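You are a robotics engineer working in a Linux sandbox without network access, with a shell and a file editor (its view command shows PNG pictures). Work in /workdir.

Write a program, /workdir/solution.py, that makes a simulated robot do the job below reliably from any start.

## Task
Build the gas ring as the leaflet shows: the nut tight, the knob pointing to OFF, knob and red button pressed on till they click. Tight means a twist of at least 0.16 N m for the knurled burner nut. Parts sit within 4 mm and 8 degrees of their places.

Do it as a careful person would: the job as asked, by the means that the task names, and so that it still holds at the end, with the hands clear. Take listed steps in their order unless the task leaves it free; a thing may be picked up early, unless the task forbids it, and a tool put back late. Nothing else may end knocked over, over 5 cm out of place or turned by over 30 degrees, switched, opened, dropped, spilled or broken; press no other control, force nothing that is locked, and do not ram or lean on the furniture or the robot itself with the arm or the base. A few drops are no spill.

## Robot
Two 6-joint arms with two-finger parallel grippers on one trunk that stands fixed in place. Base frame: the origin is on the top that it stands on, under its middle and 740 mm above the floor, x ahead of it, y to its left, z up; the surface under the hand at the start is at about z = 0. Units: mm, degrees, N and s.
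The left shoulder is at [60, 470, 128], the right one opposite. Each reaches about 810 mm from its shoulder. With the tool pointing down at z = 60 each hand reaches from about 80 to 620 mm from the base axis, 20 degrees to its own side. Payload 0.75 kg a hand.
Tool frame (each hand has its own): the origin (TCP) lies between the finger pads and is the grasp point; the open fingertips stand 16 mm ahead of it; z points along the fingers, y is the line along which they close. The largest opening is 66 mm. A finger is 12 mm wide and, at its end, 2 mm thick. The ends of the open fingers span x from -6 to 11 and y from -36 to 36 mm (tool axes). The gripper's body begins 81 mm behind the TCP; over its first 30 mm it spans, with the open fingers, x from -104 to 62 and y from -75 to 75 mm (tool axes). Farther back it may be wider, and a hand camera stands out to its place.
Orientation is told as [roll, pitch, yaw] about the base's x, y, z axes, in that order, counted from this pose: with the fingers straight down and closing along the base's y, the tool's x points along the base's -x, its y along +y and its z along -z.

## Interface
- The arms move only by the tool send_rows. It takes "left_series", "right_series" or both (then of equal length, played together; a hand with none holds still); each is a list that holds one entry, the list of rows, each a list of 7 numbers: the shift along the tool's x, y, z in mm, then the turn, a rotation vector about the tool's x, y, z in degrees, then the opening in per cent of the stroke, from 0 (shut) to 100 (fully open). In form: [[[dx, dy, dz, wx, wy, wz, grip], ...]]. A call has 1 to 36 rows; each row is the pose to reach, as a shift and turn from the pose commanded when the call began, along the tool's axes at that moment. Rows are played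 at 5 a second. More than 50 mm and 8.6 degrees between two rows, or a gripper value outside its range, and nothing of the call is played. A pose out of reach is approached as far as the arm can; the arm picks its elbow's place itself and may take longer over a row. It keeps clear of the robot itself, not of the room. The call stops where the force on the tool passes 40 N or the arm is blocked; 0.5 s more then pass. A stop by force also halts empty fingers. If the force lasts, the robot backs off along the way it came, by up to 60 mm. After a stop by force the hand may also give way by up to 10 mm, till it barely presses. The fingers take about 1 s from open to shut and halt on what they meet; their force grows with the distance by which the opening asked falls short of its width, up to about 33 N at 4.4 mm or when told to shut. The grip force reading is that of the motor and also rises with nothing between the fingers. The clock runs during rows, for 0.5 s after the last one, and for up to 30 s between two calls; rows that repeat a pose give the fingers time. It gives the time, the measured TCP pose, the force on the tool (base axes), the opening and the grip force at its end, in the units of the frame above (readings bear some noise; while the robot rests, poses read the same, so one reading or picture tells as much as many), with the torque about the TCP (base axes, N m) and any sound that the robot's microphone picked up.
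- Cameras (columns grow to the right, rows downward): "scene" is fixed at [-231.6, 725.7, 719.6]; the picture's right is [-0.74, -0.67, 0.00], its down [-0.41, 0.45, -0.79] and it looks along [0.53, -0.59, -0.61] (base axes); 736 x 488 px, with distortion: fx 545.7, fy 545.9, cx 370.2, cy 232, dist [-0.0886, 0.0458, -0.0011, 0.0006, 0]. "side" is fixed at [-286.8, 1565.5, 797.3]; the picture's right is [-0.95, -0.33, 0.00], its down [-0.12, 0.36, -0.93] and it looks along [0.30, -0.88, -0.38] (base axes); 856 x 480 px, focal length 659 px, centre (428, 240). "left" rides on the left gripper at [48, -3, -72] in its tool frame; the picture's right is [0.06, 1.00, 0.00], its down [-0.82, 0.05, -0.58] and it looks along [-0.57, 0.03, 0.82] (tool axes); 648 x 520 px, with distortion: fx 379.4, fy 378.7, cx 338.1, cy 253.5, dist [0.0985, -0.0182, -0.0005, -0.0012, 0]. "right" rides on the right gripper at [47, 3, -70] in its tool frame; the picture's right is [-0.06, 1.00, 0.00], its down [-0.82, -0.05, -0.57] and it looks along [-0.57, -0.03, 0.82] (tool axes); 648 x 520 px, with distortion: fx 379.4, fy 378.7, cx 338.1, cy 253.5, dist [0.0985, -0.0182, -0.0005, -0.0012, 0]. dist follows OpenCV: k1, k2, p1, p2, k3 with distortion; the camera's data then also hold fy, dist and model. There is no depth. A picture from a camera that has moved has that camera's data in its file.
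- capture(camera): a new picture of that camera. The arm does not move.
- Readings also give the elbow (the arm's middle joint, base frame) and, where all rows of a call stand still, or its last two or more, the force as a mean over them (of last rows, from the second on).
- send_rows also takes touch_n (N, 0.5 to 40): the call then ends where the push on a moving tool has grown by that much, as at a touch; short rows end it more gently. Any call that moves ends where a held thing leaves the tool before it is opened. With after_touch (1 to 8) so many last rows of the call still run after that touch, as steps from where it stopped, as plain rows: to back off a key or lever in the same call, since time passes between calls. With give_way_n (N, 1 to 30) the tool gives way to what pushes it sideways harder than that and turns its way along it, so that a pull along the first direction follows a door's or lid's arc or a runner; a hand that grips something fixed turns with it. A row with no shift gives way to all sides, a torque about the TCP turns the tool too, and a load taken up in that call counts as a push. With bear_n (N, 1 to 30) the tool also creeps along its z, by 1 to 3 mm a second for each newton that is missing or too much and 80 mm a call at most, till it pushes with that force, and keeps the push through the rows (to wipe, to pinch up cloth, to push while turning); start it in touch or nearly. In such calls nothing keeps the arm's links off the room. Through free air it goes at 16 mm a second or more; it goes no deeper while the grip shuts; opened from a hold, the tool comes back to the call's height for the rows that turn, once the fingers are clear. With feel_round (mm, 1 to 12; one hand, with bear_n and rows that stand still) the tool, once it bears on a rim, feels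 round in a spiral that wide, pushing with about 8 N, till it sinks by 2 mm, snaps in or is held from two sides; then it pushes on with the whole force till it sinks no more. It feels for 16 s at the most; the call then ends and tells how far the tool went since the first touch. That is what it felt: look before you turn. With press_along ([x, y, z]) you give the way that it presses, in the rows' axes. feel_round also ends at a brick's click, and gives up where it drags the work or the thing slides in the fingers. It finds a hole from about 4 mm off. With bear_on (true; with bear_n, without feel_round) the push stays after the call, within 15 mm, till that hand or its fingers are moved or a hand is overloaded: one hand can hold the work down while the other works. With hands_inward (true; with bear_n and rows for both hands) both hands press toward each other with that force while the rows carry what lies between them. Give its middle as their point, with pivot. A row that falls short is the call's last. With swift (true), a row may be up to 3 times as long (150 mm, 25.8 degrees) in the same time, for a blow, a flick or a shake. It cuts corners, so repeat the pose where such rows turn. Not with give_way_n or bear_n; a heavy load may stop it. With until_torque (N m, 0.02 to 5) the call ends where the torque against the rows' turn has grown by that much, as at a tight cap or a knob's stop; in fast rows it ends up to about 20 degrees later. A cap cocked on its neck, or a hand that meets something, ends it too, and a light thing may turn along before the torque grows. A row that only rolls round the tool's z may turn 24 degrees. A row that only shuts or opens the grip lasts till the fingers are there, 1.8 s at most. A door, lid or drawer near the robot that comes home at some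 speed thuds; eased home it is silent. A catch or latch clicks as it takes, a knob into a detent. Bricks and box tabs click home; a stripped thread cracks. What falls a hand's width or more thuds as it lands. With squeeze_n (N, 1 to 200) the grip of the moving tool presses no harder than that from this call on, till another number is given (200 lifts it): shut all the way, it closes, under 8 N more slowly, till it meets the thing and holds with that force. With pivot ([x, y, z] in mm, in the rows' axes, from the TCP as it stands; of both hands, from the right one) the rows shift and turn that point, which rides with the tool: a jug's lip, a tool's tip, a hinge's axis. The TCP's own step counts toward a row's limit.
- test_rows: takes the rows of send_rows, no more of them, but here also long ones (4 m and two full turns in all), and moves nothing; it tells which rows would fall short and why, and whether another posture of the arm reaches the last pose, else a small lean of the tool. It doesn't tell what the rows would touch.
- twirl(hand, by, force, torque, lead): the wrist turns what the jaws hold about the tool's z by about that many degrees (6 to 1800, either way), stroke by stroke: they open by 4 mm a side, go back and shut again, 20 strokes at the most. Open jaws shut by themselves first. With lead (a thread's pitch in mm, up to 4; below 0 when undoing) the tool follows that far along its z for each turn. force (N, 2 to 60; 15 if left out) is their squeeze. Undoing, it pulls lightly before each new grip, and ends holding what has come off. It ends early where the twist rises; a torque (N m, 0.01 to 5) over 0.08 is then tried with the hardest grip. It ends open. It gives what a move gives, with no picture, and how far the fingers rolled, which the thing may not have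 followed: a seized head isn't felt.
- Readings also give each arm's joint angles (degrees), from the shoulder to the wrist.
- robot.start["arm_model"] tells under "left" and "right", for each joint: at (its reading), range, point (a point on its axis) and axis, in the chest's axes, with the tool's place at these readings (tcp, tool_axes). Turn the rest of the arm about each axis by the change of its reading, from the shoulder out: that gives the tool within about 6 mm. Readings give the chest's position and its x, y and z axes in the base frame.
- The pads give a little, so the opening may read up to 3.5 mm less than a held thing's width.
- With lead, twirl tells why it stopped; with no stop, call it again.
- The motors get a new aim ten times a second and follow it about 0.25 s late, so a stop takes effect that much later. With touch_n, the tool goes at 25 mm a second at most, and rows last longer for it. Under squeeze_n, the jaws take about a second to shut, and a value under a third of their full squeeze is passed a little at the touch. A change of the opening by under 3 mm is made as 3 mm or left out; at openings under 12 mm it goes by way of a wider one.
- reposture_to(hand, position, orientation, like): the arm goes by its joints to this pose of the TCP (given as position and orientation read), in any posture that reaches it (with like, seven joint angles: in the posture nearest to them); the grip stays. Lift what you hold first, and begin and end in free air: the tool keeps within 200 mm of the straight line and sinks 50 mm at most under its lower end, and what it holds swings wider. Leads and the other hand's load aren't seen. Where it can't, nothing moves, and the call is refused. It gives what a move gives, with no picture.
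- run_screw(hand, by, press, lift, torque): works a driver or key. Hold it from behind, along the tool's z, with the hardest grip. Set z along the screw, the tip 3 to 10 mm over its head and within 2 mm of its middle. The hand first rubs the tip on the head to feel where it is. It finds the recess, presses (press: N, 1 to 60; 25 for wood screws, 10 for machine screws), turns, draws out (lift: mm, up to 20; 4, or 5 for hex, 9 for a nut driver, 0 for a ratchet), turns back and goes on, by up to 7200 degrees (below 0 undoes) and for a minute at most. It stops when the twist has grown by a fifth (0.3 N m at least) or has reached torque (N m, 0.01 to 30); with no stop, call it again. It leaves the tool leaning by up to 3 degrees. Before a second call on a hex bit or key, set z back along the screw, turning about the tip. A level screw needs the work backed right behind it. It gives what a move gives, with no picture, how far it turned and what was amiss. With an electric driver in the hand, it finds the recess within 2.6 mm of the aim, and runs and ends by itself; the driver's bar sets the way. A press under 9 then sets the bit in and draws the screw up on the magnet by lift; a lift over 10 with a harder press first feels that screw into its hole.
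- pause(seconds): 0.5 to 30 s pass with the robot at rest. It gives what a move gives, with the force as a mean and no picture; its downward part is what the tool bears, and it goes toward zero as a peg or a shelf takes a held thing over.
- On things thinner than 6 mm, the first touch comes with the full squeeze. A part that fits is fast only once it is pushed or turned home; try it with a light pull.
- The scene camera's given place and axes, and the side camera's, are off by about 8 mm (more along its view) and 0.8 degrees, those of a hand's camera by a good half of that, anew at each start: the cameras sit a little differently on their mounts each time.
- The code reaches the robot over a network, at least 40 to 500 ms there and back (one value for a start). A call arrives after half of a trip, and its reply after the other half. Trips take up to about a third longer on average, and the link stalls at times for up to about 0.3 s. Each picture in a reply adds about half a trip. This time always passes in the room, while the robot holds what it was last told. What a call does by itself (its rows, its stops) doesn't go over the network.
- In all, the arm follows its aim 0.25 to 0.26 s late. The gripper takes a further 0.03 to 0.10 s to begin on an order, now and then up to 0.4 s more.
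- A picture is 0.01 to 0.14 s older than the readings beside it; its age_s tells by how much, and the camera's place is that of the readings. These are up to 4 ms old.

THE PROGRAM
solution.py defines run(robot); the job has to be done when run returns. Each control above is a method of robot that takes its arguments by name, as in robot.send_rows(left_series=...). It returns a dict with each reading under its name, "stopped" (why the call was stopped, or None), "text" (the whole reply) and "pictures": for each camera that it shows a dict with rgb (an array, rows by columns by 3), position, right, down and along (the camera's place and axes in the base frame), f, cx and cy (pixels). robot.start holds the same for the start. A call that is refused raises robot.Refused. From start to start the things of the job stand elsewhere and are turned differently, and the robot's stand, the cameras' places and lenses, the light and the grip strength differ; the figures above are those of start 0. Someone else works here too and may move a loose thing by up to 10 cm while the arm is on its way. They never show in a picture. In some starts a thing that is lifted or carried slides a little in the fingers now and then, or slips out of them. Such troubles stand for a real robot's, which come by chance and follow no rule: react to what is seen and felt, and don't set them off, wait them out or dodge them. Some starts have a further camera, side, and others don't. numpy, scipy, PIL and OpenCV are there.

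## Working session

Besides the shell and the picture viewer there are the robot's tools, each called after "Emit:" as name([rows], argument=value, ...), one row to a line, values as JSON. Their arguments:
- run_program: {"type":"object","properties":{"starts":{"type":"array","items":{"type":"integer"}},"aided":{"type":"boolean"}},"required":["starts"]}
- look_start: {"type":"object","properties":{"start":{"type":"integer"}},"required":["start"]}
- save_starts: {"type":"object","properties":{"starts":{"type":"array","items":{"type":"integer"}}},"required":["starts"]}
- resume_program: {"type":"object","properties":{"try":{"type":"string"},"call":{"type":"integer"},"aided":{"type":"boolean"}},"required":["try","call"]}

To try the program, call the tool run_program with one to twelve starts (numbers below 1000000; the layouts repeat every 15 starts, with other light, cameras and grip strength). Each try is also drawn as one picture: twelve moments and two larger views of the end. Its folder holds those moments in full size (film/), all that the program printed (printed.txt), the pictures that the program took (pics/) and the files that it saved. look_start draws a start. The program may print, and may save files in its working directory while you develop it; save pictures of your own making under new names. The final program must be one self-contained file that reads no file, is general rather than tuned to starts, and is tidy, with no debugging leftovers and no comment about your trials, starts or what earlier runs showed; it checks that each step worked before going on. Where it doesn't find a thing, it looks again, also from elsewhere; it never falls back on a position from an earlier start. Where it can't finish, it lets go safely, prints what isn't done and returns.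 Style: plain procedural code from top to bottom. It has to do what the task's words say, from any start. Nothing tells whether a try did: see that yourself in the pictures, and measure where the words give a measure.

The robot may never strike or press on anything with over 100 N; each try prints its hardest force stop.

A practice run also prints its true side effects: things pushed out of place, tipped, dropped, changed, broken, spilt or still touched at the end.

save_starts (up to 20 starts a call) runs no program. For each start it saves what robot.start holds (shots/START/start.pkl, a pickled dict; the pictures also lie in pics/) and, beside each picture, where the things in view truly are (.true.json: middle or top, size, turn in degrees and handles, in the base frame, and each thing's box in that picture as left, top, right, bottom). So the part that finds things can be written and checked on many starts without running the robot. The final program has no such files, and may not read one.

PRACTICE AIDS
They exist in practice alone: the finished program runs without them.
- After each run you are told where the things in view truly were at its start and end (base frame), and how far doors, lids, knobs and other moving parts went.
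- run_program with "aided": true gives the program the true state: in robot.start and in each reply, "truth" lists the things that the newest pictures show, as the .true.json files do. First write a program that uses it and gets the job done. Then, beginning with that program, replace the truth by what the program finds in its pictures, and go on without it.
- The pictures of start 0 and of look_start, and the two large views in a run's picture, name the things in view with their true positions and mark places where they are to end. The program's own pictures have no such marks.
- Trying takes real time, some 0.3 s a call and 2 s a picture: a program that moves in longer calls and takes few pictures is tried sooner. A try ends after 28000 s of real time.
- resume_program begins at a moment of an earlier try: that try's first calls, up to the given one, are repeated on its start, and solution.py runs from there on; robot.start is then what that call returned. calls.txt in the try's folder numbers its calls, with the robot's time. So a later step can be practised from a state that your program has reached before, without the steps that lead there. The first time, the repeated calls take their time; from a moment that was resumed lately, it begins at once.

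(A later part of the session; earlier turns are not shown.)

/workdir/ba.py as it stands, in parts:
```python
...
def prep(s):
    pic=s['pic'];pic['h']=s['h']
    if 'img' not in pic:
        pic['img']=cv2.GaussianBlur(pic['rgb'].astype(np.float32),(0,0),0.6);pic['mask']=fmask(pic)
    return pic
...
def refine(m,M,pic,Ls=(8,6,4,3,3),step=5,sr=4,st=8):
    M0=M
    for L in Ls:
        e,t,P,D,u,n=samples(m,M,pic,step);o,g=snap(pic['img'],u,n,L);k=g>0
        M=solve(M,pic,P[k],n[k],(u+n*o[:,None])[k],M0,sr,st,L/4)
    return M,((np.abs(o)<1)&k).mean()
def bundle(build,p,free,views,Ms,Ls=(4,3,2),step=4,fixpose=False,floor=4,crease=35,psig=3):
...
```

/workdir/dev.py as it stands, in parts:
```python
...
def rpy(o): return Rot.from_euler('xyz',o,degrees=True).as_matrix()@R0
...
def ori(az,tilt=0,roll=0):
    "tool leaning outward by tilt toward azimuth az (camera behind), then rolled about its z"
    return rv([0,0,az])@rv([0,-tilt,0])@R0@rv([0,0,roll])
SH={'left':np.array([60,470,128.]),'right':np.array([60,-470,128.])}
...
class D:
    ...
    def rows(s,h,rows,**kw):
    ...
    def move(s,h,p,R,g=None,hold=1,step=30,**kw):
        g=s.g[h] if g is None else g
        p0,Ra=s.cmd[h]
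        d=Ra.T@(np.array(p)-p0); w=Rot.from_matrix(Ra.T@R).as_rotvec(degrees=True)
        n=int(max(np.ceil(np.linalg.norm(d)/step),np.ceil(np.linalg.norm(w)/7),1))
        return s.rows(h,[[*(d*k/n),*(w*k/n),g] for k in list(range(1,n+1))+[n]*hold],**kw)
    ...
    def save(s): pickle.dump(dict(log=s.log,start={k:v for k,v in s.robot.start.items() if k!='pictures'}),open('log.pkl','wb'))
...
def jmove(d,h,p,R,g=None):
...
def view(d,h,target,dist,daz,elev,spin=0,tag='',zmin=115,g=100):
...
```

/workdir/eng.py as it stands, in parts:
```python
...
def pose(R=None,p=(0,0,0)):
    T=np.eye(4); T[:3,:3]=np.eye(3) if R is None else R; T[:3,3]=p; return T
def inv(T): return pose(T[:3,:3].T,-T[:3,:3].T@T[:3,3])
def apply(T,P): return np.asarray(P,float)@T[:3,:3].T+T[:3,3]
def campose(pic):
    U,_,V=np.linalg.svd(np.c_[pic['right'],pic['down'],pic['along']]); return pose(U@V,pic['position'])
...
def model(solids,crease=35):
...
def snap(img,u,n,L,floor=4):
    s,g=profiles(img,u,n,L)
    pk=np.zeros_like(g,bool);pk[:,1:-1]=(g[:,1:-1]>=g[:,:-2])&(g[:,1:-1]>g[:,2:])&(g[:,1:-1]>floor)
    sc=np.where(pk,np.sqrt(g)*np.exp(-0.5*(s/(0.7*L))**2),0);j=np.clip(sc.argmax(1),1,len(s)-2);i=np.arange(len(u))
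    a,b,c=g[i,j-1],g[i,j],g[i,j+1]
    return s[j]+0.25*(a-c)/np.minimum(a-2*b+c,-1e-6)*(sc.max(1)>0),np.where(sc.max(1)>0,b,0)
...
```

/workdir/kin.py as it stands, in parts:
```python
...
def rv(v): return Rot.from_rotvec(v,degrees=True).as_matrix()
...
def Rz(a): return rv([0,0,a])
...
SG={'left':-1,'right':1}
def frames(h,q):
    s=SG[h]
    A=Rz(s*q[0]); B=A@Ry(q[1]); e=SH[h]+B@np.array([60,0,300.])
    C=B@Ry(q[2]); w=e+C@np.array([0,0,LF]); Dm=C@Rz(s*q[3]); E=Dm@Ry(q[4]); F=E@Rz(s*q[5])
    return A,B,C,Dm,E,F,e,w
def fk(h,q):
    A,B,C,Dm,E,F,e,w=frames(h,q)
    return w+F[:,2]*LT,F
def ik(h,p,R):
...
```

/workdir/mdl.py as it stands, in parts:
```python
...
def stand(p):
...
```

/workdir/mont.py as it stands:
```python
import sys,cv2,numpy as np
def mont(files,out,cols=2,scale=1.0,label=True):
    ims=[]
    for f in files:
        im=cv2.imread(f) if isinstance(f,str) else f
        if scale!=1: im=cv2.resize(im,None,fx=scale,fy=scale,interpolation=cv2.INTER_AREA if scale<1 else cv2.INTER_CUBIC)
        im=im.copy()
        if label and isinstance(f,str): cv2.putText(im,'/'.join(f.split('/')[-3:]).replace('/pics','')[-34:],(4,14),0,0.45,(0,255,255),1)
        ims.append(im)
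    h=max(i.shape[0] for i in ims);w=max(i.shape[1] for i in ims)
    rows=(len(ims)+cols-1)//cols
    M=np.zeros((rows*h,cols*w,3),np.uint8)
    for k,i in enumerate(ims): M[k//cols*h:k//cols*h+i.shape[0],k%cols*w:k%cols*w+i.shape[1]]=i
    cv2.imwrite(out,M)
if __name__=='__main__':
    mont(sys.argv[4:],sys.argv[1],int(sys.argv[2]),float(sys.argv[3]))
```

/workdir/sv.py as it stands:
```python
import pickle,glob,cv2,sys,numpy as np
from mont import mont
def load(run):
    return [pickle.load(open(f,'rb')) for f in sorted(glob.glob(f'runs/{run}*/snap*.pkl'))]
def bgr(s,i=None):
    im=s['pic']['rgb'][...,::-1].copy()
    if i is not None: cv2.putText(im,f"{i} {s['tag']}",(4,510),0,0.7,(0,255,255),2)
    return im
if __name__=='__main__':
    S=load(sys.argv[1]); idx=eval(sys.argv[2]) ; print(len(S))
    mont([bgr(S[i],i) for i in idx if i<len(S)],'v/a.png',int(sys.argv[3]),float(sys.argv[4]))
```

View /workdir/v/a.png

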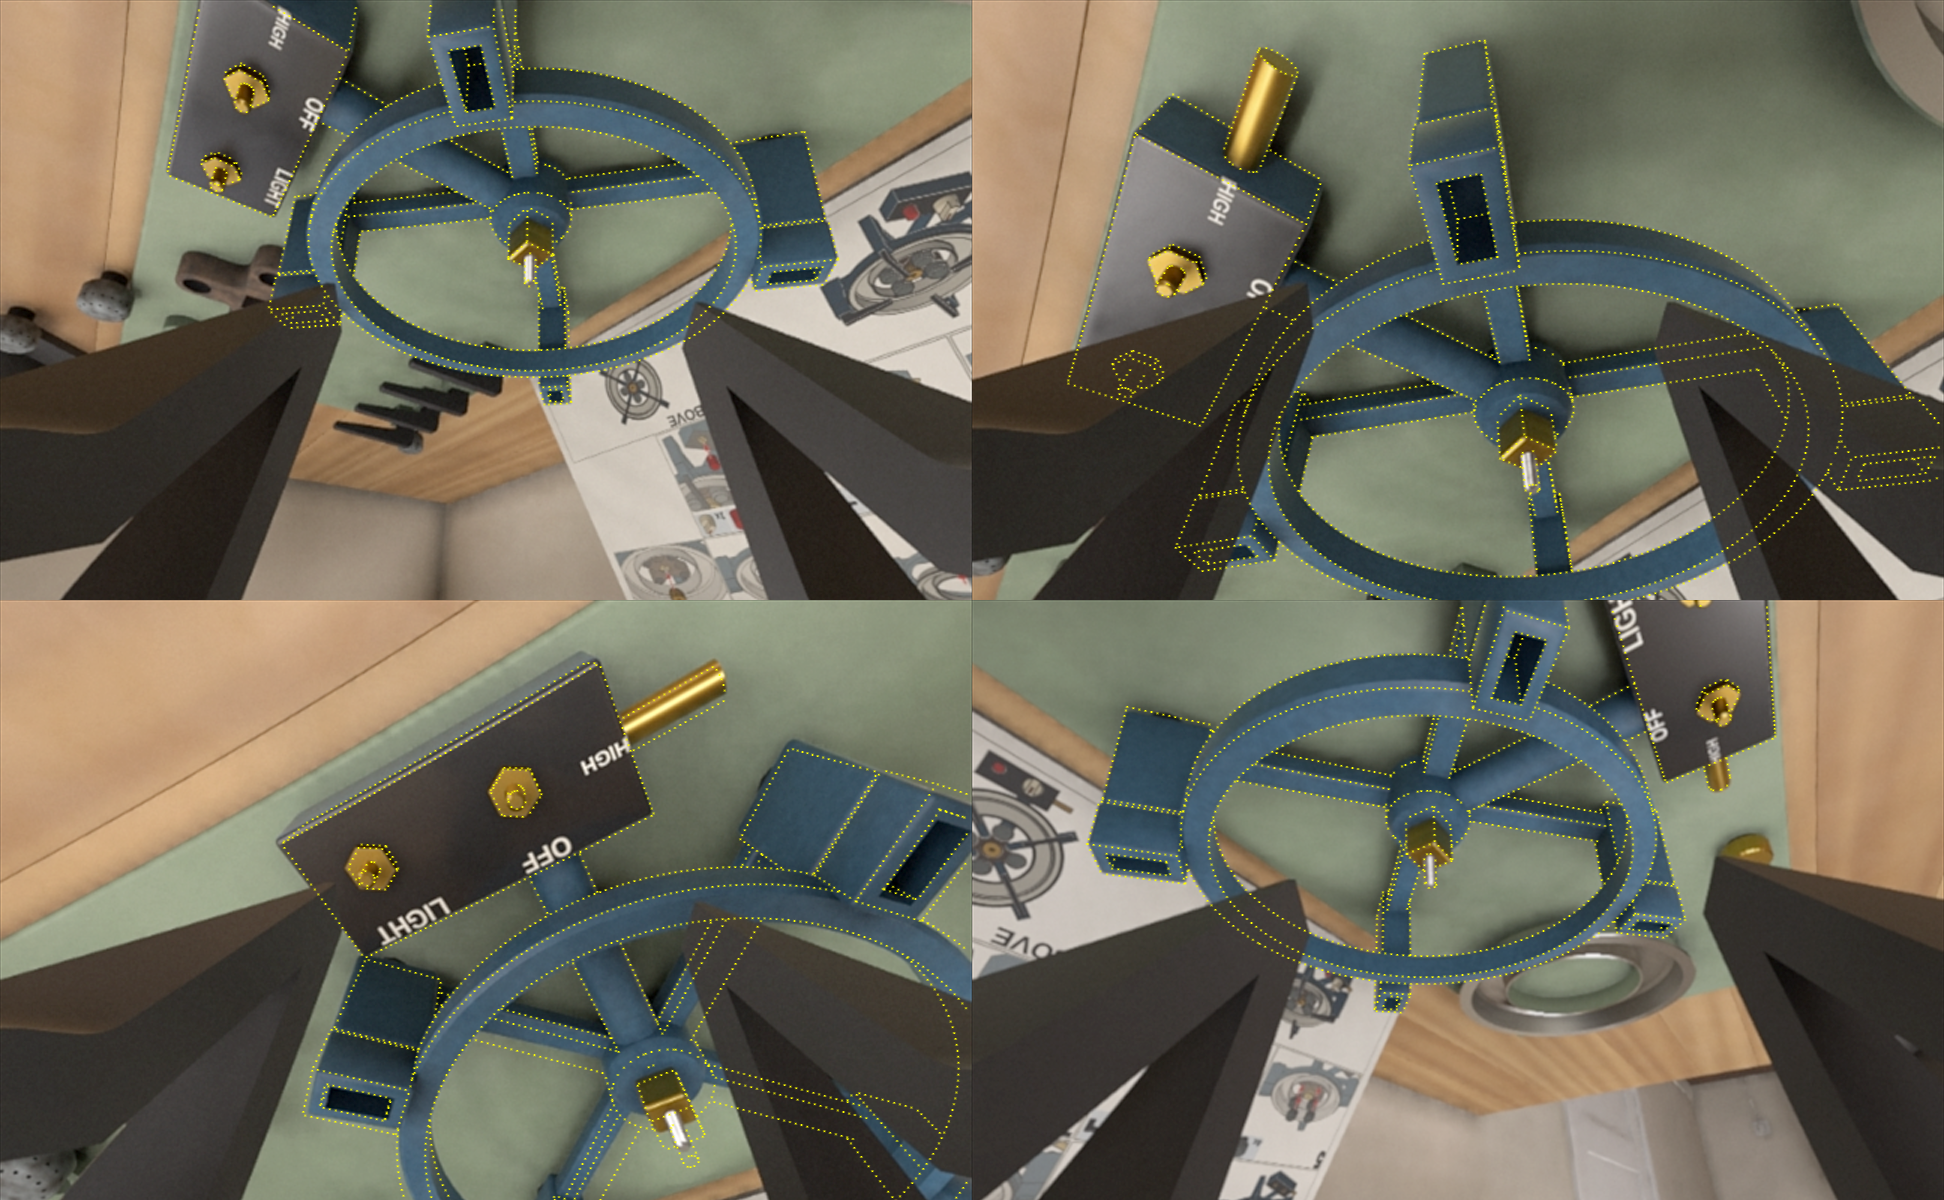

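```bash
cd /workdir; cat > t6.py <<'E'
from ba import *
import mdl
S=load('005');ids,Ms,p=pickle.load(open('v/Ms.pkl','rb'));TS=pose(None,[330,20,8])
k=108/p['Ro'];zs='pz sz bz kz lz hz Rz Rb hubz spz spb tz sb iz top'.split()
p={a:(80-(80-v)*k if a in zs else v*k) for a,v in p.items()}
Ms=[pose(M[:3,:3],k*apply(M,[0,0,80])-M[:3,:3]@[0,0,80]) for M in Ms]
views=[prep(S[i]) for i in ids]
free=[a for a in p if a not in('top','Ro')]
rng=np.random.default_rng(0)
for it in range(2):
    m=model(stand(p))
    for n,(i,pic) in enumerate(zip(ids,views)):
        best=refine(m,Ms[n],pic)
        for tr in range(12):
            if best[1]>0.76: break
            c=apply(inv(best[0]),[0,0,150]);M=best[0]@pose(None,c)@pose(rv(rng.normal(size=3)*1.5),rng.normal(size=3)*2)@pose(None,-c)
            best=max(best,refine(m,M,pic,(12,10,8,6,4,3,3)),key=lambda x:x[1])
        Ms[n]=best[0]
        if it:
            d=inv(campose(pic))@TS@inv(Ms[n]);print(i,round(best[1],2),Rot.from_matrix(d[:3,:3]).as_rotvec(degrees=True),apply(d,[0,0,87])-[0,0,87])
    p,Ms=bundle(stand,p,free,views,Ms,(4,3,2))
pickle.dump((ids,Ms,p),open('v/Ms2.pkl','wb'))
E
cat > t7.py <<'E'
from ba import *
import kin
S=load('005');ids,Ms,p=pickle.load(open('v/Ms2.pkl','rb'));TS=pose(None,[330,20,8])
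for i,M in zip(ids,Ms):
    s=S[i];h=s['h'];r=s['read']
    from dev import rpy
    T=pose(rpy(r[h+'_orientation']),r[h+'_position']);X=inv(T)@campose(s['pic'])
    Tt=TS@inv(M)@inv(X);q=kin.ik(h,T[:3,3],T[:3,:3]);qt=kin.ik(h,Tt[:3,3],Tt[:3,:3])
    D=inv(T)@Tt
    print(i,h,q,'dq',qt-q if qt is not None else None,'tool',Rot.from_matrix(D[:3,:3]).as_rotvec(degrees=True),D[:3,3],'base',Rot.from_matrix(Tt[:3,:3]@T[:3,:3].T).as_rotvec(degrees=True),Tt[:3,3]-T[:3,3])
print(X.round(4).tolist())
E
export OMP_NUM_THREADS=1; time python3 t6.py | tail -24 | cut -c1-600 | awk 'NR==24{print} NR<24{printf "%s:%s ",$1,$2}'; python3 t7.py
```

```text
0:0.81 1:0.79 2:0.85 3:0.8 4:0.85 5:0.83 6:0.8 7:0.84 8:0.84 9:0.73 10:0.77 11:0.81 12:0.82 13:0.81 14:0.77 15:0.74 16:0.83 33:0.76 34:0.82 35:0.83 36:0.78 37:0.81 38:0.79 r0=107.93 r1=138.42 w=9.72 h0=112.81 h1=133.75 hw=4.95 pz=53.11 pw=8.52 sz=69.97 sr=2.90 bx0=-162.46 bx1=-114.68 by0=-76.64 by1=36.83 bz=33.15 kx=-142.04 ky=-0.08 kz=46.09 lx=-142.07 ly=-53.57 lz=46.27 kr=2.84 lr=2.78 hr=8.14 hz=37.11 Ri=98.15 Rz=72.11 Rb=56.30 hubr=22.06 hubz=30.23 spw=6.63 spz=18.45 spb=9.17 lg0=104.73 lgw=9.56 lg1=137.51 tz=19.84 tr=10.13 sb=58.57 iy=69.91 ir=5.28 ix=-138.07 iz=18.03 med 0.29
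0 left [61.8 11.5 79.2 -0.1 80.7  0.3] dq [ 2.  -1.7  1.1 -3.4  0.6  6.6] tool [-3.  -0.2 -4.1] [ 7.4 -3.5 -7.9] base [ 1.  -2.2  4.6] [-7.1  5.8  6.7]
1 left [68.7 22.1 56.2 -4.2 98.4 55.8] dq [ 2.5  0.8 -2.4 -2.9  2.3  6.6] tool [-1.7 -2.1 -4.8] [ 8.4 -5.8 -8. ] base [ 0.8 -2.3  4.9] [-10.1  -3.7   7.2]
2 left [ 55.1  22.4  55.9   4.3  98.5 -56.2] dq [ 0.4 -1.8  1.3 -2.8 -0.1  4.8] tool [-2.1  1.9 -4.9] [ 8.2 -1.6 -8.1] base [ 1.1 -2.2  5. ] [1.8 8.9 7.3]
3 left [ 61.6 -16.5 115.9   0.2  51.2  -0.5] dq [ 2.3 -2.2  1.6 -4.1  0.6  7.6] tool [-2.1 -0.2 -3. ] [ 8.5 -2.9 -7.4] base [-0.1 -0.4  3.7] [-7.7  8.4  2.3]
4 left [ 52.6  29.8  49.2  13.9 106.7  65.8] dq [ 2.   1.5 -4.6 -2.3  3.   7.1] tool [-1.3 -2.2 -5.2] [ 8.7 -5.1 -6.3] base [ 3.  -1.7  4.8] [-5.9 -6.1  8.3]
5 left [ 66.7  31.   47.4 -14.  107.6 -65.9] dq [ 0.7 -1.2  0.2 -3.   0.3  4.8] tool [-2.   2.2 -5.2] [  7.4  -1.4 -10.3] base [-0.5 -3.9  4.6] [ 1.7  4.5 11.8]
6 left [59.3 21.7 78.6 -0.5 66.2  0.1] dq [ 1.7 -2.1  2.1 -3.3 -0.   6.5] tool [-2.6 -0.2 -3.5] [ 7.7 -3.9 -7.9] base [ 0.7 -1.6  4. ] [-8.2  6.   5.9]
7 left [60.5 30.4 60.  -3.3 85.  41.6] dq [ 2.4 -0.8  0.1 -3.2  1.   6.8] tool [-2.2 -2.  -4.3] [ 9.  -5.3 -8.3] base [ 1.  -2.5  4.5] [-10.9  -1.8   7.4]
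8 left [ 57.5  30.8  59.1   3.2  85.7 -41.8] dq [ 0.8 -2.2  2.2 -3.1 -0.5  5.4] tool [-2.6  1.6 -4.3] [ 7.2 -1.9 -7.9] base [ 1.2 -2.4  4.6] [-0.7  8.1  7.2]
9 left [74.9 18.1 83.6 -0.5 74.4  0.4] dq [ 1.8 -1.6  1.1 -3.4  0.7  6.7] tool [-3.1 -0.  -4. ] [ 7.  -2.8 -7. ] base [ 0.7 -2.8  4.2] [-4.7  6.4  6.5]
10 left [ 72.3  18.2  81.7   2.9  76.6 -42.7] dq [ 0.5 -2.2  2.  -2.8 -0.5  5. ] tool [-2.5  1.2 -3.8] [ 9.1 -1.1 -7.1] base [ 0.2 -2.5  4. ] [3.  9.2 6.3]
11 left [73.1 25.6 69.1  2.6 88.3 38.4] dq [ 2.1 -0.4 -0.8 -2.8  1.5  6.7] tool [-2.5 -1.6 -4.5] [ 7.3 -4.3 -6.5] base [ 1.4 -2.9  4.3] [-8.   0.4  7. ]
12 left [ 63.1  34.6  58.8   0.1 110.8   0.2] dq [ 1.5 -0.7 -0.6 -2.7  1.4  5.9] tool [-3.1 -0.2 -5.5] [ 6.4 -3.  -8.4] base [ 2.1 -4.6  3.7] [-3.7  0.8 10.3]
13 left [ 63.    5.2 101.   -0.1  64.8  -0.2] dq [ 1.8 -1.9  1.3 -3.2  0.6  6.7] tool [-2.6 -0.2 -3.6] [ 7.6 -2.5 -7.5] base [ 0.7 -1.9  3.9] [-6.2  6.6  6.3]
14 left [60.4 13.7 87.5  3.4 81.7 46.3] dq [ 2.3 -0.5 -0.8 -2.7  1.5  6.9] tool [-2.  -2.  -4.2] [ 7.3 -3.4 -7.1] base [ 1.8 -2.5  4. ] [-7.3 -1.7  7.7]
15 left [46.  21.9 75.7  0.3 72.2  0.1] dq [ 1.6 -2.1  1.9 -3.1  0.1  6.2] tool [-2.7 -0.3 -3.7] [ 7.6 -3.2 -8.5] base [ 1.2 -1.6  4.1] [-8.5  4.3  7.1]
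16 left [43.5 35.8 52.2  3.7 94.9 47.5] dq [ 1.9 -0.2 -1.4 -2.5  1.7  6.4] tool [-1.8 -1.8 -4.7] [ 8.  -4.3 -7.8] base [ 2.3 -1.7  4.6] [-7.1 -4.7  8.4]
33 right [63.9 17.7 68.7 -0.3 83.7  0.4] dq [-2.4 -0.5  0.7  4.1  0.  -4.7] tool [-3.7 -0.  -1.9] [ 2.6 -6.  -1. ] base [1.5 3.  2.5] [ 4.2 -5.1  0.6]
34 right [ 57.9  34.   36.9   4.  106.  -54.9] dq [-2.2  0.2 -0.4  4.2  0.2 -4.3] tool [-1.9 -3.5 -3.4] [ 3.7 -3.4 -2.2] base [2.5 2.9 3.6] [ 4.6 -2.2  1.9]
35 right [ 70.3  35.1  36.4  -4.7 106.2  54.8] dq [-2.4 -2.6  4.4  4.4 -1.5 -4.5] tool [-2.2  3.5 -3.4] [ -0.5 -10.3  -0.2] base [1.  3.9 3.5] [ 3.  -9.9  0.4]
36 right [ 64.6  -9.3 109.   -1.1  51.4   1.3] dq [-3.1 -0.2  0.2  5.3  0.1 -5.8] tool [-2.6  0.   0.1] [ 1.1 -7.3 -0.5] base [1.  2.1 1.2] [ 6.  -4.3 -0.1]
37 right [ 67.7  37.3  37.  -14.4 111.7 -67.7] dq [-2.  -0.5  0.6  4.1 -0.6 -4.2] tool [-1.3 -3.8 -3.7] [ 3.8 -1.7  3. ] base [1.4 4.1 3.3] [ 4.2 -2.2 -1.9]
38 right [ 54.2  38.5  35.2  14.  112.9  67.8] dq [-2.3 -1.9  3.4  4.2 -0.5 -5. ] tool [-1.5  4.1 -4.1] [-1.3 -9.  -4.2] base [3.  3.7 3.6] [ 0.9 -9.2  3.8]
[[-0.0612, -0.8164, -0.5742, 47.0966], [0.9981, -0.05, -0.0353, 4.0376], [0.0001, -0.5753, 0.818, -72.2425], [0.0, 0.0, 0.0, 1.0]]
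real	0m16.243s
user	0m15.560s
sys	0m0.576s
```

```bash
cd /workdir; cat > t8.py <<'E'
from ba import *
import kin
from dev import rpy
np.set_printoptions(precision=2,suppress=True,linewidth=200)
S=load('005');ids,Ms,p=pickle.load(open('v/Ms2.pkl','rb'))
def grav(h,q):
    A,B,C,Dm,E,F,e,w=kin.frames(h,q);sh=kin.SH[h]
    ms=[(0.8,(sh+e)/2,1),(0.7,(e+w)/2,2),(0.9,w+F@[-10,0,90],5)]
    ax=[A[:,2],B[:,1],C[:,1],Dm[:,2]*kin.SG[h],E[:,1],F[:,2]*kin.SG[h]];pt=[sh,sh,e,w,w,w]
    return np.array([sum(np.cross(c-pt[j],[0,0,-9.81*m])@ax[j] for m,c,l in ms if l>=j)/1000 for j in range(6)])
for mode in(0,1,2):
  D=[]
  for i,M in zip(ids,Ms):
    s=S[i];h=s['h'];r=s['read'];T=pose(rpy(r[h+'_orientation']),r[h+'_position']);X=inv(T)@campose(s['pic']);q=kin.ik(h,T[:3,3],T[:3,:3])
    D.append((h,q,grav(h,q),X,M))
  def f(x):
    TS=pose(rv([0,0,x[2]]),[330+x[0],20+x[1],8]);out=[]
    for h,q,g,X,M in D:
        y=x[3:][:18] if h=='left' else x[21:]
        pp,R=kin.fk(h,q+y[:6]+(y[12:18]*g if mode else 0));C=pose(R,pp)@X@pose(rv(y[6:9]),y[9:12])
        d=inv(C)@TS@inv(M);out+=list(Rot.from_matrix(d[:3,:3]).as_rotvec(degrees=True)/0.15)+list((apply(d,[0,0,150])-[0,0,150])/0.5)
    pr=np.r_[[0.5 if mode<2 else 20]*3,*[[4]*6+[0.4]*3+[3]*3+[1]*6]*2]
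    return np.r_[out,x/pr]
  s=least_squares(f,np.zeros(39));print('mode',mode,s.x[:3]);print(s.x[3:].reshape(2,18))
  R=s.fun[:-39].reshape(-1,6)*([0.15]*3+[0.5]*3);print('rms',R.std(0))
  if mode==1: print(R)
E
python3 t8.py
```

```text
mode 0 [-0.29  1.05 -0.21]
[[  0.93   0.01   0.24  -2.48  -0.49   5.22   0.06   0.48   0.32  -2.46  -2.47 -13.01   0.    -0.    -0.     0.    -0.    -0.  ]
 [ -1.88  -0.54   0.04   4.4    0.57  -3.91   0.11  -0.28  -0.17  -4.33  -1.33   3.4    0.     0.     0.     0.     0.     0.  ]]
rms [0.12 0.14 0.08 0.27 0.49 0.41]
mode 1 [-0.43  0.55 -0.23]
[[  0.97   0.34   0.77  -2.47  -0.49   5.24   0.04   0.48   0.32  -2.44  -2.39 -13.31  -0.    -0.03  -0.17   0.09   0.13  -0.01]
 [ -1.89  -0.78   1.52   4.4    0.41  -3.9    0.14  -0.29  -0.17  -4.32  -1.24   3.46  -0.     0.    -0.3    0.29   0.    -0.  ]]
rms [0.12 0.14 0.08 0.26 0.44 0.38]
[[ 0.05  0.16  0.07 -0.59 -0.06 -0.28]
 [-0.04  0.04  0.14 -0.36 -0.48 -0.33]
 [-0.07 -0.05 -0.01 -0.24  0.46 -0.4 ]
 [-0.13 -0.01 -0.    0.3  -0.16 -0.24]
 [-0.04 -0.08  0.03 -0.16 -0.07 -0.73]
 [ 0.07  0.01 -0.03 -0.4   0.08  0.23]
 [ 0.08  0.    0.01  0.08 -0.03  0.03]
 [-0.25  0.06  0.03 -0.23 -0.37 -0.53]
 [ 0.16  0.03  0.01  0.29  0.33  0.29]
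 [ 0.21  0.32  0.05  0.3  -0.64  0.69]
 [-0.24 -0.1   0.03  0.22 -0.88 -0.04]
 [ 0.09  0.13  0.06  0.07 -0.7   0.69]
 [ 0.1  -0.06 -0.06  0.1   0.25  0.11]
 [-0.04 -0.01 -0.15  0.13  0.15  0.11]
 [-0.1  -0.08 -0.08  0.14  0.39  0.12]
 [ 0.01 -0.12  0.02  0.38  0.86 -0.14]
 [ 0.14 -0.16 -0.08 -0.11  0.78  0.05]
 [ 0.01 -0.01 -0.12 -0.01 -0.35  0.06]
 [-0.15  0.01  0.1  -0.07 -0.41 -0.16]
 [-0.05  0.1   0.15 -0.37  0.02 -0.44]
 [ 0.02  0.34  0.02  0.27  0.17  0.15]
 [-0.04 -0.28 -0.07  0.05  0.37 -0.29]
 [ 0.23 -0.17 -0.11  0.01  0.17  0.78]]
mode 2 [-1.09  1.3  -0.27]
[[  1.    -0.03   1.18  -2.47  -0.48   5.22   0.02   0.48   0.32  -2.46  -2.7  -12.77  -0.    -0.01  -0.22   0.29   0.26  -0.01]
 [ -1.78  -0.64   1.35   4.39   0.39  -3.76   0.14  -0.29  -0.17  -4.24  -1.09   3.23   0.    -0.    -0.28   0.21  -0.07  -0.  ]]
rms [0.12 0.13 0.08 0.27 0.46 0.37]
```

```bash
cd /workdir
cat > solution.py <<'E'
import sys; sys.path.insert(0,'/workdir')
from dev import *
def run(robot):
    d=D(robot)
    def calib(h,sg):
        for t,dist,daz,el in [([300,20,50],300,-30*sg,28),([300,20,50],260,0,45),([300,20,50],280,50,40),([300,20,50],280,-50,40),([300,20,50],300,0,65),([300,60*sg,50],250,70,25),([300,60*sg,50],250,-70,25),([190,15,50],190,0,35),([230,15,50],240,60,35),([230,15,50],240,-60,35),([300,20,50],200,0,75)]:
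            view(d,h,t,dist,daz,el,tag='stand')
    def fingers(h,sg):
        jmove(d,h,[330,sg*330,130],ori(0,10))
        for g in(100,70,40,15,0,100):
            d.rows(h,[[0,0,0,0,0,0,g]]*4);d.snap(h,'finger');print(g,d.last[h+'_grip_width'])
    jmove(d,'right',[300,-420,260],ori(0))
    h='left';calib(h,1);fingers(h,1)
    for t,tag in (([179,203,16],'nut'),([136,249,9],'button'),([342,285,20],'ring')):
        for daz,el,dist in [(0,20,150),(-30,60,170),(40,60,170),(0,80,230)]:
            view(d,h,t,dist+(80 if tag=='ring' else 0),daz,el,tag=tag,zmin=45)
    d.move(h,[d.cmd[h][0][0],d.cmd[h][0][1],220],d.cmd[h][1])
    for daz,el,dist in [(0,10,150),(0,35,160)]:
        view(d,h,[-4,312,13],dist,daz,el,tag='knob',zmin=45)
    d.move(h,[d.cmd[h][0][0],d.cmd[h][0][1],220],d.cmd[h][1])
    jmove(d,'left',[300,420,260],ori(0))
    h='right';calib(h,-1);fingers(h,-1)
    for t,tag,zm in (([327,-436,17],'headup',55),([468,-319,17],'head',65),([161,-174,18],'cross',55),([388,-334,30],'support',60)):
        for daz,el,dist in [(0,15,160),(30,45,155),(-30,60,170),(50,70,200),(20,82,240)]:
            view(d,h,t,dist,daz,el,tag=tag,zmin=zm)
    d.save()
E
```

```text
(no output)
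```

Emit:
run_program(starts=[7], aided=true)

```text
start 7: the program ran to its end; ended at 232 s after 178 calls; force stops 0; side effects: none; picture: runs/006_start7/film.png
truly, at the start (base frame, mm): gas ring stand middle [304.0, 41.0, 48.0], turned -96.0 degrees; steel drip ring middle [342.0, 285.0, 21.0], turned -90.0 degrees; burner cross middle [161.0, -174.0, 18.0], turned -100.0 degrees; burner head middle [147.0, -280.0, 17.0], turned -30.0 degrees; burner head middle [468.0, -319.0, 17.0], turned -83.0 degrees; burner head middle [163.0, -333.0, 25.0], turned -96.0 degrees; burner head middle [327.0, -436.0, 17.0], turned -137.0 degrees; pan support middle [388.0, -160.0, 28.0], turned 0.0 degrees; pan support middle [388.0, -218.0, 29.0], turned 0.0 degrees; pan support middle [388.0, -276.0, 29.0], turned 0.0 degrees; pan support middle [388.0, -334.0, 29.0], turned 0.0 degrees; knurled burner nut middle [179.0, 203.0, 16.0], turned 157.0 degrees; gas knob middle [-4.0, 312.0, 13.0], turned 31.0 degrees; igniter button middle [136.0, 249.0, 9.0], turned 89.0 degrees
truly, at the end (base frame, mm): gas ring stand middle [304.0, 41.0, 48.0], turned -96.0 degrees; steel drip ring middle [342.0, 285.0, 21.0], turned -90.0 degrees; burner cross middle [161.0, -174.0, 18.0], turned -100.0 degrees; burner head middle [147.0, -280.0, 17.0], turned -30.0 degrees; burner head middle [468.0, -319.0, 17.0], turned -83.0 degrees; burner head middle [163.0, -333.0, 25.0], turned -96.0 degrees; burner head middle [327.0, -436.0, 17.0], turned -137.0 degrees; pan support middle [388.0, -160.0, 28.0], turned 0.0 degrees; pan support middle [388.0, -218.0, 29.0], turned 0.0 degrees; pan support middle [388.0, -276.0, 29.0], turned 0.0 degrees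; pan support middle [388.0, -334.0, 29.0], turned 0.0 degrees; knurled burner nut middle [179.0, 203.0, 16.0], turned 157.0 degrees; gas knob middle [-4.0, 312.0, 13.0], turned 31.0 degrees; igniter button middle [115.0, 322.0, 9.0], turned 164.0 degrees
skip stand [301.  38. 267.] 251.29436520641573
100 66.0
70 46.1
40 26.0
15 10.0
0 0.0
100 65.6
skip button [ 97. 363.  96.] 85.13354369263385
skip stand [301.   2. 267.] 251.29436520641573
100 66.0
70 46.1
40 26.0
15 10.0
0 0.0
100 66.0
   !! ["right hand out of reach, approached as far as the arm can: row 1 (row 1: the arm would meet the robot's body; short by 6.0 mm and 0.0 degrees)"]
```

```bash
cd /workdir; python3 -c "
from sv import *
S=load('006')
print([(i,s['tag']) for i,s in enumerate(S) if i==0 or S[i-1]['tag']!=s['tag']],len(S))
mont([bgr(S[i],i) for i in (10,11,12,13,14,20,21,22,25,26,27,28)],'v/a.png',4,0.6)
mont([bgr(S[i],i)[10:250,220:460] for i in range(len(S)-20,len(S))],'v/b.png',7,1)
"
```

```text
[(0, 'stand'), (10, 'finger'), (16, 'nut'), (20, 'button'), (23, 'ring'), (27, 'knob'), (29, 'stand'), (39, 'finger'), (45, 'headup'), (50, 'head'), (55, 'cross'), (60, 'support')] 65
```

View /workdir/v/a.png

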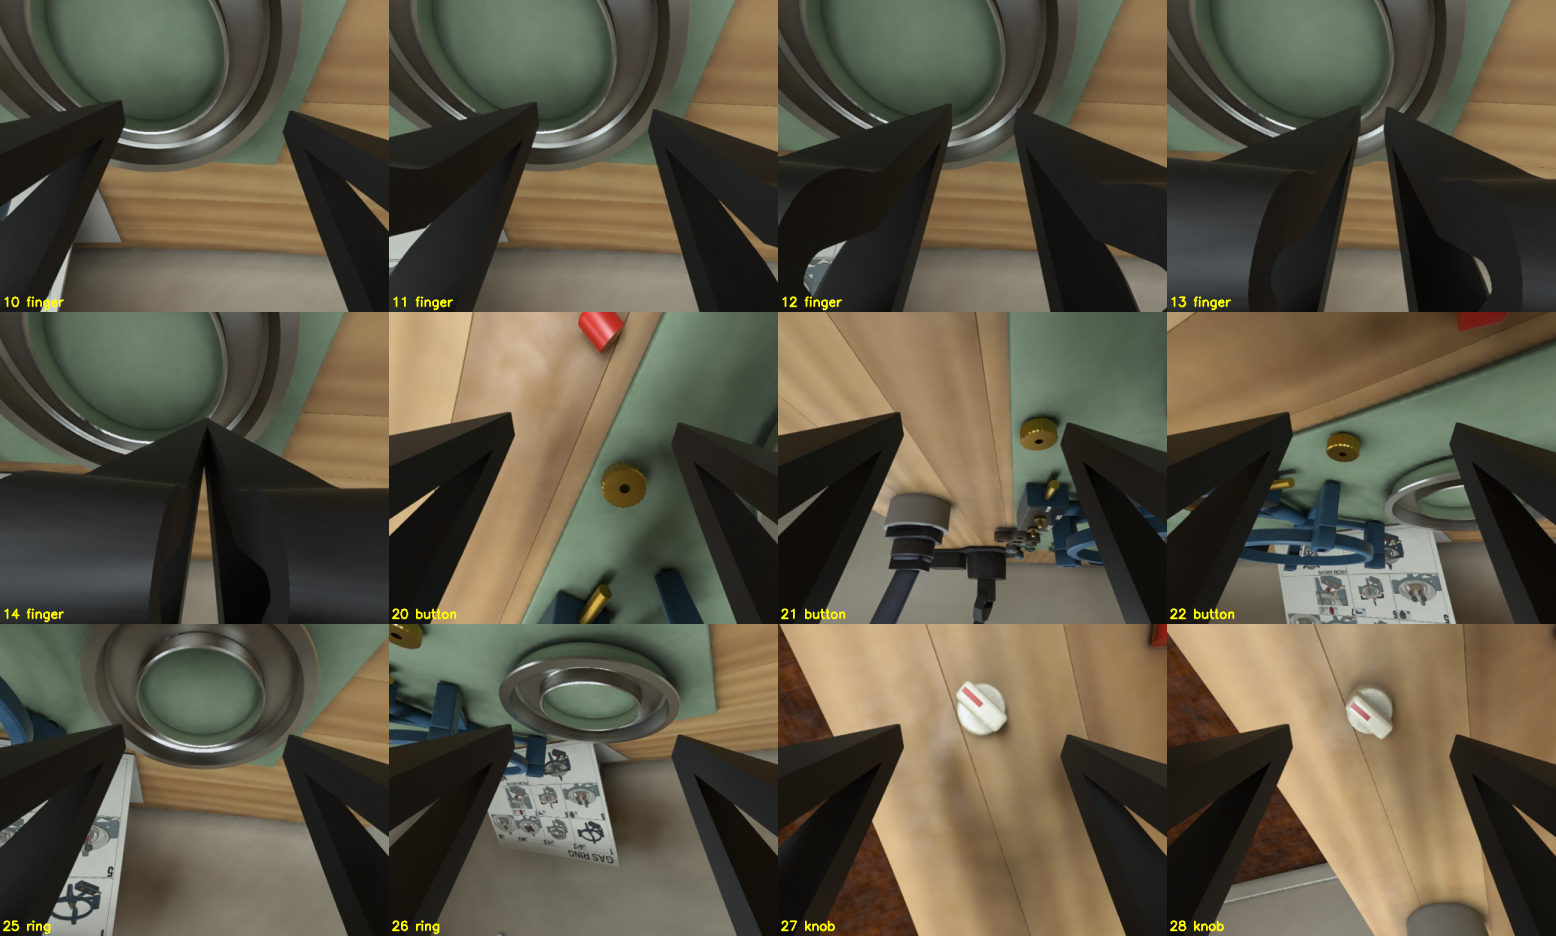

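View /workdir/v/b.png

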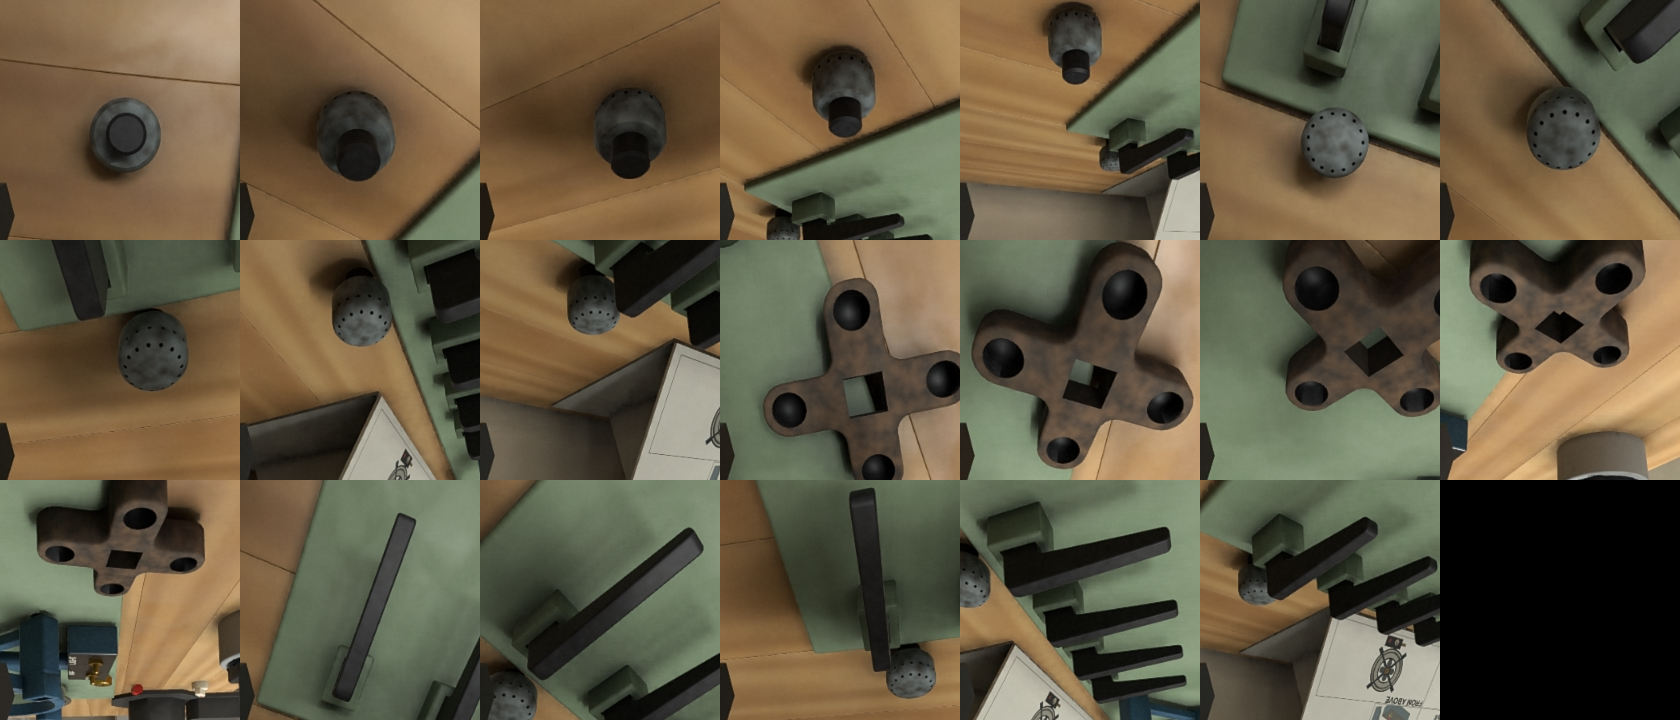

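```bash
cd /workdir; cat > t9.py <<'E'
import pickle,sys
from kin import *
from dev import rpy
from scipy.optimize import least_squares
np.set_printoptions(precision=3,suppress=True,linewidth=200)
def jac(h,q):
    A,B,C,Dm,E,F,e,w=frames(h,q);sh=SH[h];p=w+F[:,2]*LT;s=SG[h]
    ax=[A[:,2]*s,B[:,1],C[:,1],Dm[:,2]*s,E[:,1],F[:,2]*s];pt=[sh,sh,e,w,w,w]
    return np.array([np.r_[np.cross(a,p-c)/1000,a] for a,c in zip(ax,pt)])
def grav(h,q):
    A,B,C,Dm,E,F,e,w=frames(h,q);sh=SH[h]
    ms=[(0.8,(sh+e)/2,1),(0.7,(e+w)/2,2),(0.9,w+F@[-10,0,90],5)]
    ax=[A[:,2],B[:,1],C[:,1],Dm[:,2]*SG[h],E[:,1],F[:,2]*SG[h]];pt=[sh,sh,e,w,w,w]
    return np.array([sum(np.cross(c-pt[j],[0,0,-9.81*m])@ax[j] for m,c,l in ms if l>=j)/1000 for j in range(6)])
for run in('004_start9','006_start7'):
  L=pickle.load(open(f'runs/{run}/log.pkl','rb'))['log']
  for h in('left','right'):
    Q=[];Cm=[];Tq=[];G=[]
    for l in L:
        if l['h']!=h: continue
        r=l['r']
        if 'out of reach' in r['text']: break
        q=ik(h,r[h+'_position'],rpy(r[h+'_orientation']));Q.append(q);Cm.append(l['cmd']);Tq.append(-jac(h,q)@np.r_[r[h+'_wrist_force'],r[h+'_torque']]);G.append(grav(h,q))
    Q=np.array(Q);Tq=np.array(Tq);G=np.array(G)
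    def lag(x): return np.array([ik(h,Rz(0)@(rv(x[:3])@(p-Cm[0][0]))+Cm[0][0]+x[3:6],rv(x[:3])@R) for p,R in Cm])-Q
    def f(x): return np.r_[(lag(x)-Tq*x[6:12]-G*x[12:18]-x[18:24]).ravel()/0.1,x[:3]/1,x[3:6]/5,x[12:18]/1,x[18:24]/0.3]
    s=least_squares(f,np.r_[np.zeros(6),np.ones(6),np.zeros(12)],max_nfev=8);x=s.x
    print(run,h,len(Q),'T',x[:6],'\n C',x[6:12],'g',x[12:18],'b',x[18:],'\n rms',(s.fun[:6*len(Q)].reshape(-1,6)*0.1).std(0))
    lg=lag(x);dq=np.diff(Q,axis=0)
    for j in range(6):
        m=np.abs(dq[:,j])>0.15;sg=np.sign(dq[m,j]);A=np.c_[sg,sg*np.abs(G[1:][m,j]),G[1:][m,j],np.ones(m.sum())]
        c=np.linalg.lstsq(A.T@A+1e-3*np.eye(4),A.T@lg[1:][m,j],rcond=None)[0];print('  j',j,'band,band*g,g,1',c,'rms %.2f'%(A@c-lg[1:][m,j]).std(),'meanband %.2f'%np.mean(c[0]+c[1]*np.abs(G[:,j])))
E
OMP_NUM_THREADS=1 python3 t9.py
```

```text
004_start9 left 230 T [-1.091 -0.93   0.071 -0.52   1.039  7.52 ] 
 C [ 0.423 -0.402  0.287 -0.131 -0.118 -0.144] g [-0.    -0.046 -0.092 -0.525 -0.739  0.646] b [ 0.011 -0.708  0.275 -0.089 -0.13  -0.001] 
 rms [0.208 0.72  0.264 0.211 0.287 0.305]
  j 0 band,band*g,g,1 [0.177 0.    0.    0.025] rms 0.18 meanband 0.18
  j 1 band,band*g,g,1 [ 0.521  0.078 -0.128 -0.275] rms 0.26 meanband 0.85
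  j 2 band,band*g,g,1 [ 0.844 -0.096 -0.365  1.332] rms 0.26 meanband 0.47
  j 3 band,band*g,g,1 [ 0.103  0.365 -0.32  -0.072] rms 0.19 meanband 0.13
  j 4 band,band*g,g,1 [ 0.172  0.195 -0.053 -0.315] rms 0.24 meanband 0.22
  j 5 band,band*g,g,1 [ 0.17   5.262 -0.834  0.011] rms 0.25 meanband 0.20
004_start9 right 201 T [ 0.579 -0.733 -0.083  0.84   0.385  3.522] 
 C [ 0.337 -0.368  0.27   0.027 -0.084  0.185] g [ 0.    -0.077  0.141 -0.903 -0.294  2.682] b [ 0.018 -0.457 -0.538 -0.172 -0.319  0.14 ] 
 rms [0.201 0.656 0.264 0.216 0.261 0.299]
  j 0 band,band*g,g,1 [ 0.16   0.     0.    -0.006] rms 0.17 meanband 0.16
  j 1 band,band*g,g,1 [ 0.481  0.06  -0.134 -0.142] rms 0.29 meanband 0.75
  j 2 band,band*g,g,1 [-1.955  0.605  0.039 -0.193] rms 0.26 meanband 0.40
  j 3 band,band*g,g,1 [ 0.109  0.604 -0.562 -0.186] rms 0.18 meanband 0.15
  j 4 band,band*g,g,1 [ 0.275 -0.349 -0.095 -0.362] rms 0.21 meanband 0.19
  j 5 band,band*g,g,1 [0.182 4.501 3.067 0.122] rms 0.24 meanband 0.21
006_start7 left 48 T [-0.356 -0.249  0.013 -0.31  -0.787  3.541] 
 C [ 0.316  0.409  0.418 -0.498 -0.233 -1.569] g [-0.    -0.043 -0.127 -1.158 -0.487 -0.338] b [-0.017 -0.447  0.13   0.589  0.029 -0.174] 
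 rms [0.269 0.718 0.314 0.201 0.26  0.341]
  j 0 band,band*g,g,1 [ 0.157  0.     0.    -0.022] rms 0.26 meanband 0.16
  j 1 band,band*g,g,1 [ 0.461  0.089 -0.197 -0.079] rms 0.24 meanband 0.79
  j 2 band,band*g,g,1 [ 0.043  0.115 -0.016 -0.256] rms 0.41 meanband 0.46
  j 3 band,band*g,g,1 [ 0.006  0.457 -1.123  0.615] rms 0.22 meanband 0.06
  j 4 band,band*g,g,1 [ 0.135  0.21  -0.435  0.019] rms 0.26 meanband 0.18
  j 5 band,band*g,g,1 [ 0.223 -1.455 -2.573 -0.15 ] rms 0.33 meanband 0.22
006_start7 right 30 T [ 0.263 -0.902 -0.25  -0.409 -0.07   3.943] 
 C [-0.028  0.002  0.321 -0.384 -0.014  3.796] g [ 0.     0.155 -0.224 -1.169 -0.538  0.25 ] b [ 0.022 -1.67   0.312 -0.255  0.204  0.38 ] 
 rms [0.222 0.615 0.282 0.163 0.275 0.382]
  j 0 band,band*g,g,1 [ 0.087  0.     0.    -0.019] rms 0.20 meanband 0.09
  j 1 band,band*g,g,1 [ 0.512  0.07  -0.107 -0.57 ] rms 0.32 meanband 0.83
  j 2 band,band*g,g,1 [-1.474  0.537 -0.47   1.229] rms 0.31 meanband 0.45
  j 3 band,band*g,g,1 [-0.084  0.622 -1.054 -0.261] rms 0.15 meanband 0.00
  j 4 band,band*g,g,1 [ 0.134  0.51  -0.066  0.151] rms 0.20 meanband 0.22
  j 5 band,band*g,g,1 [0.248 0.026 1.913 0.433] rms 0.33 meanband 0.25
```

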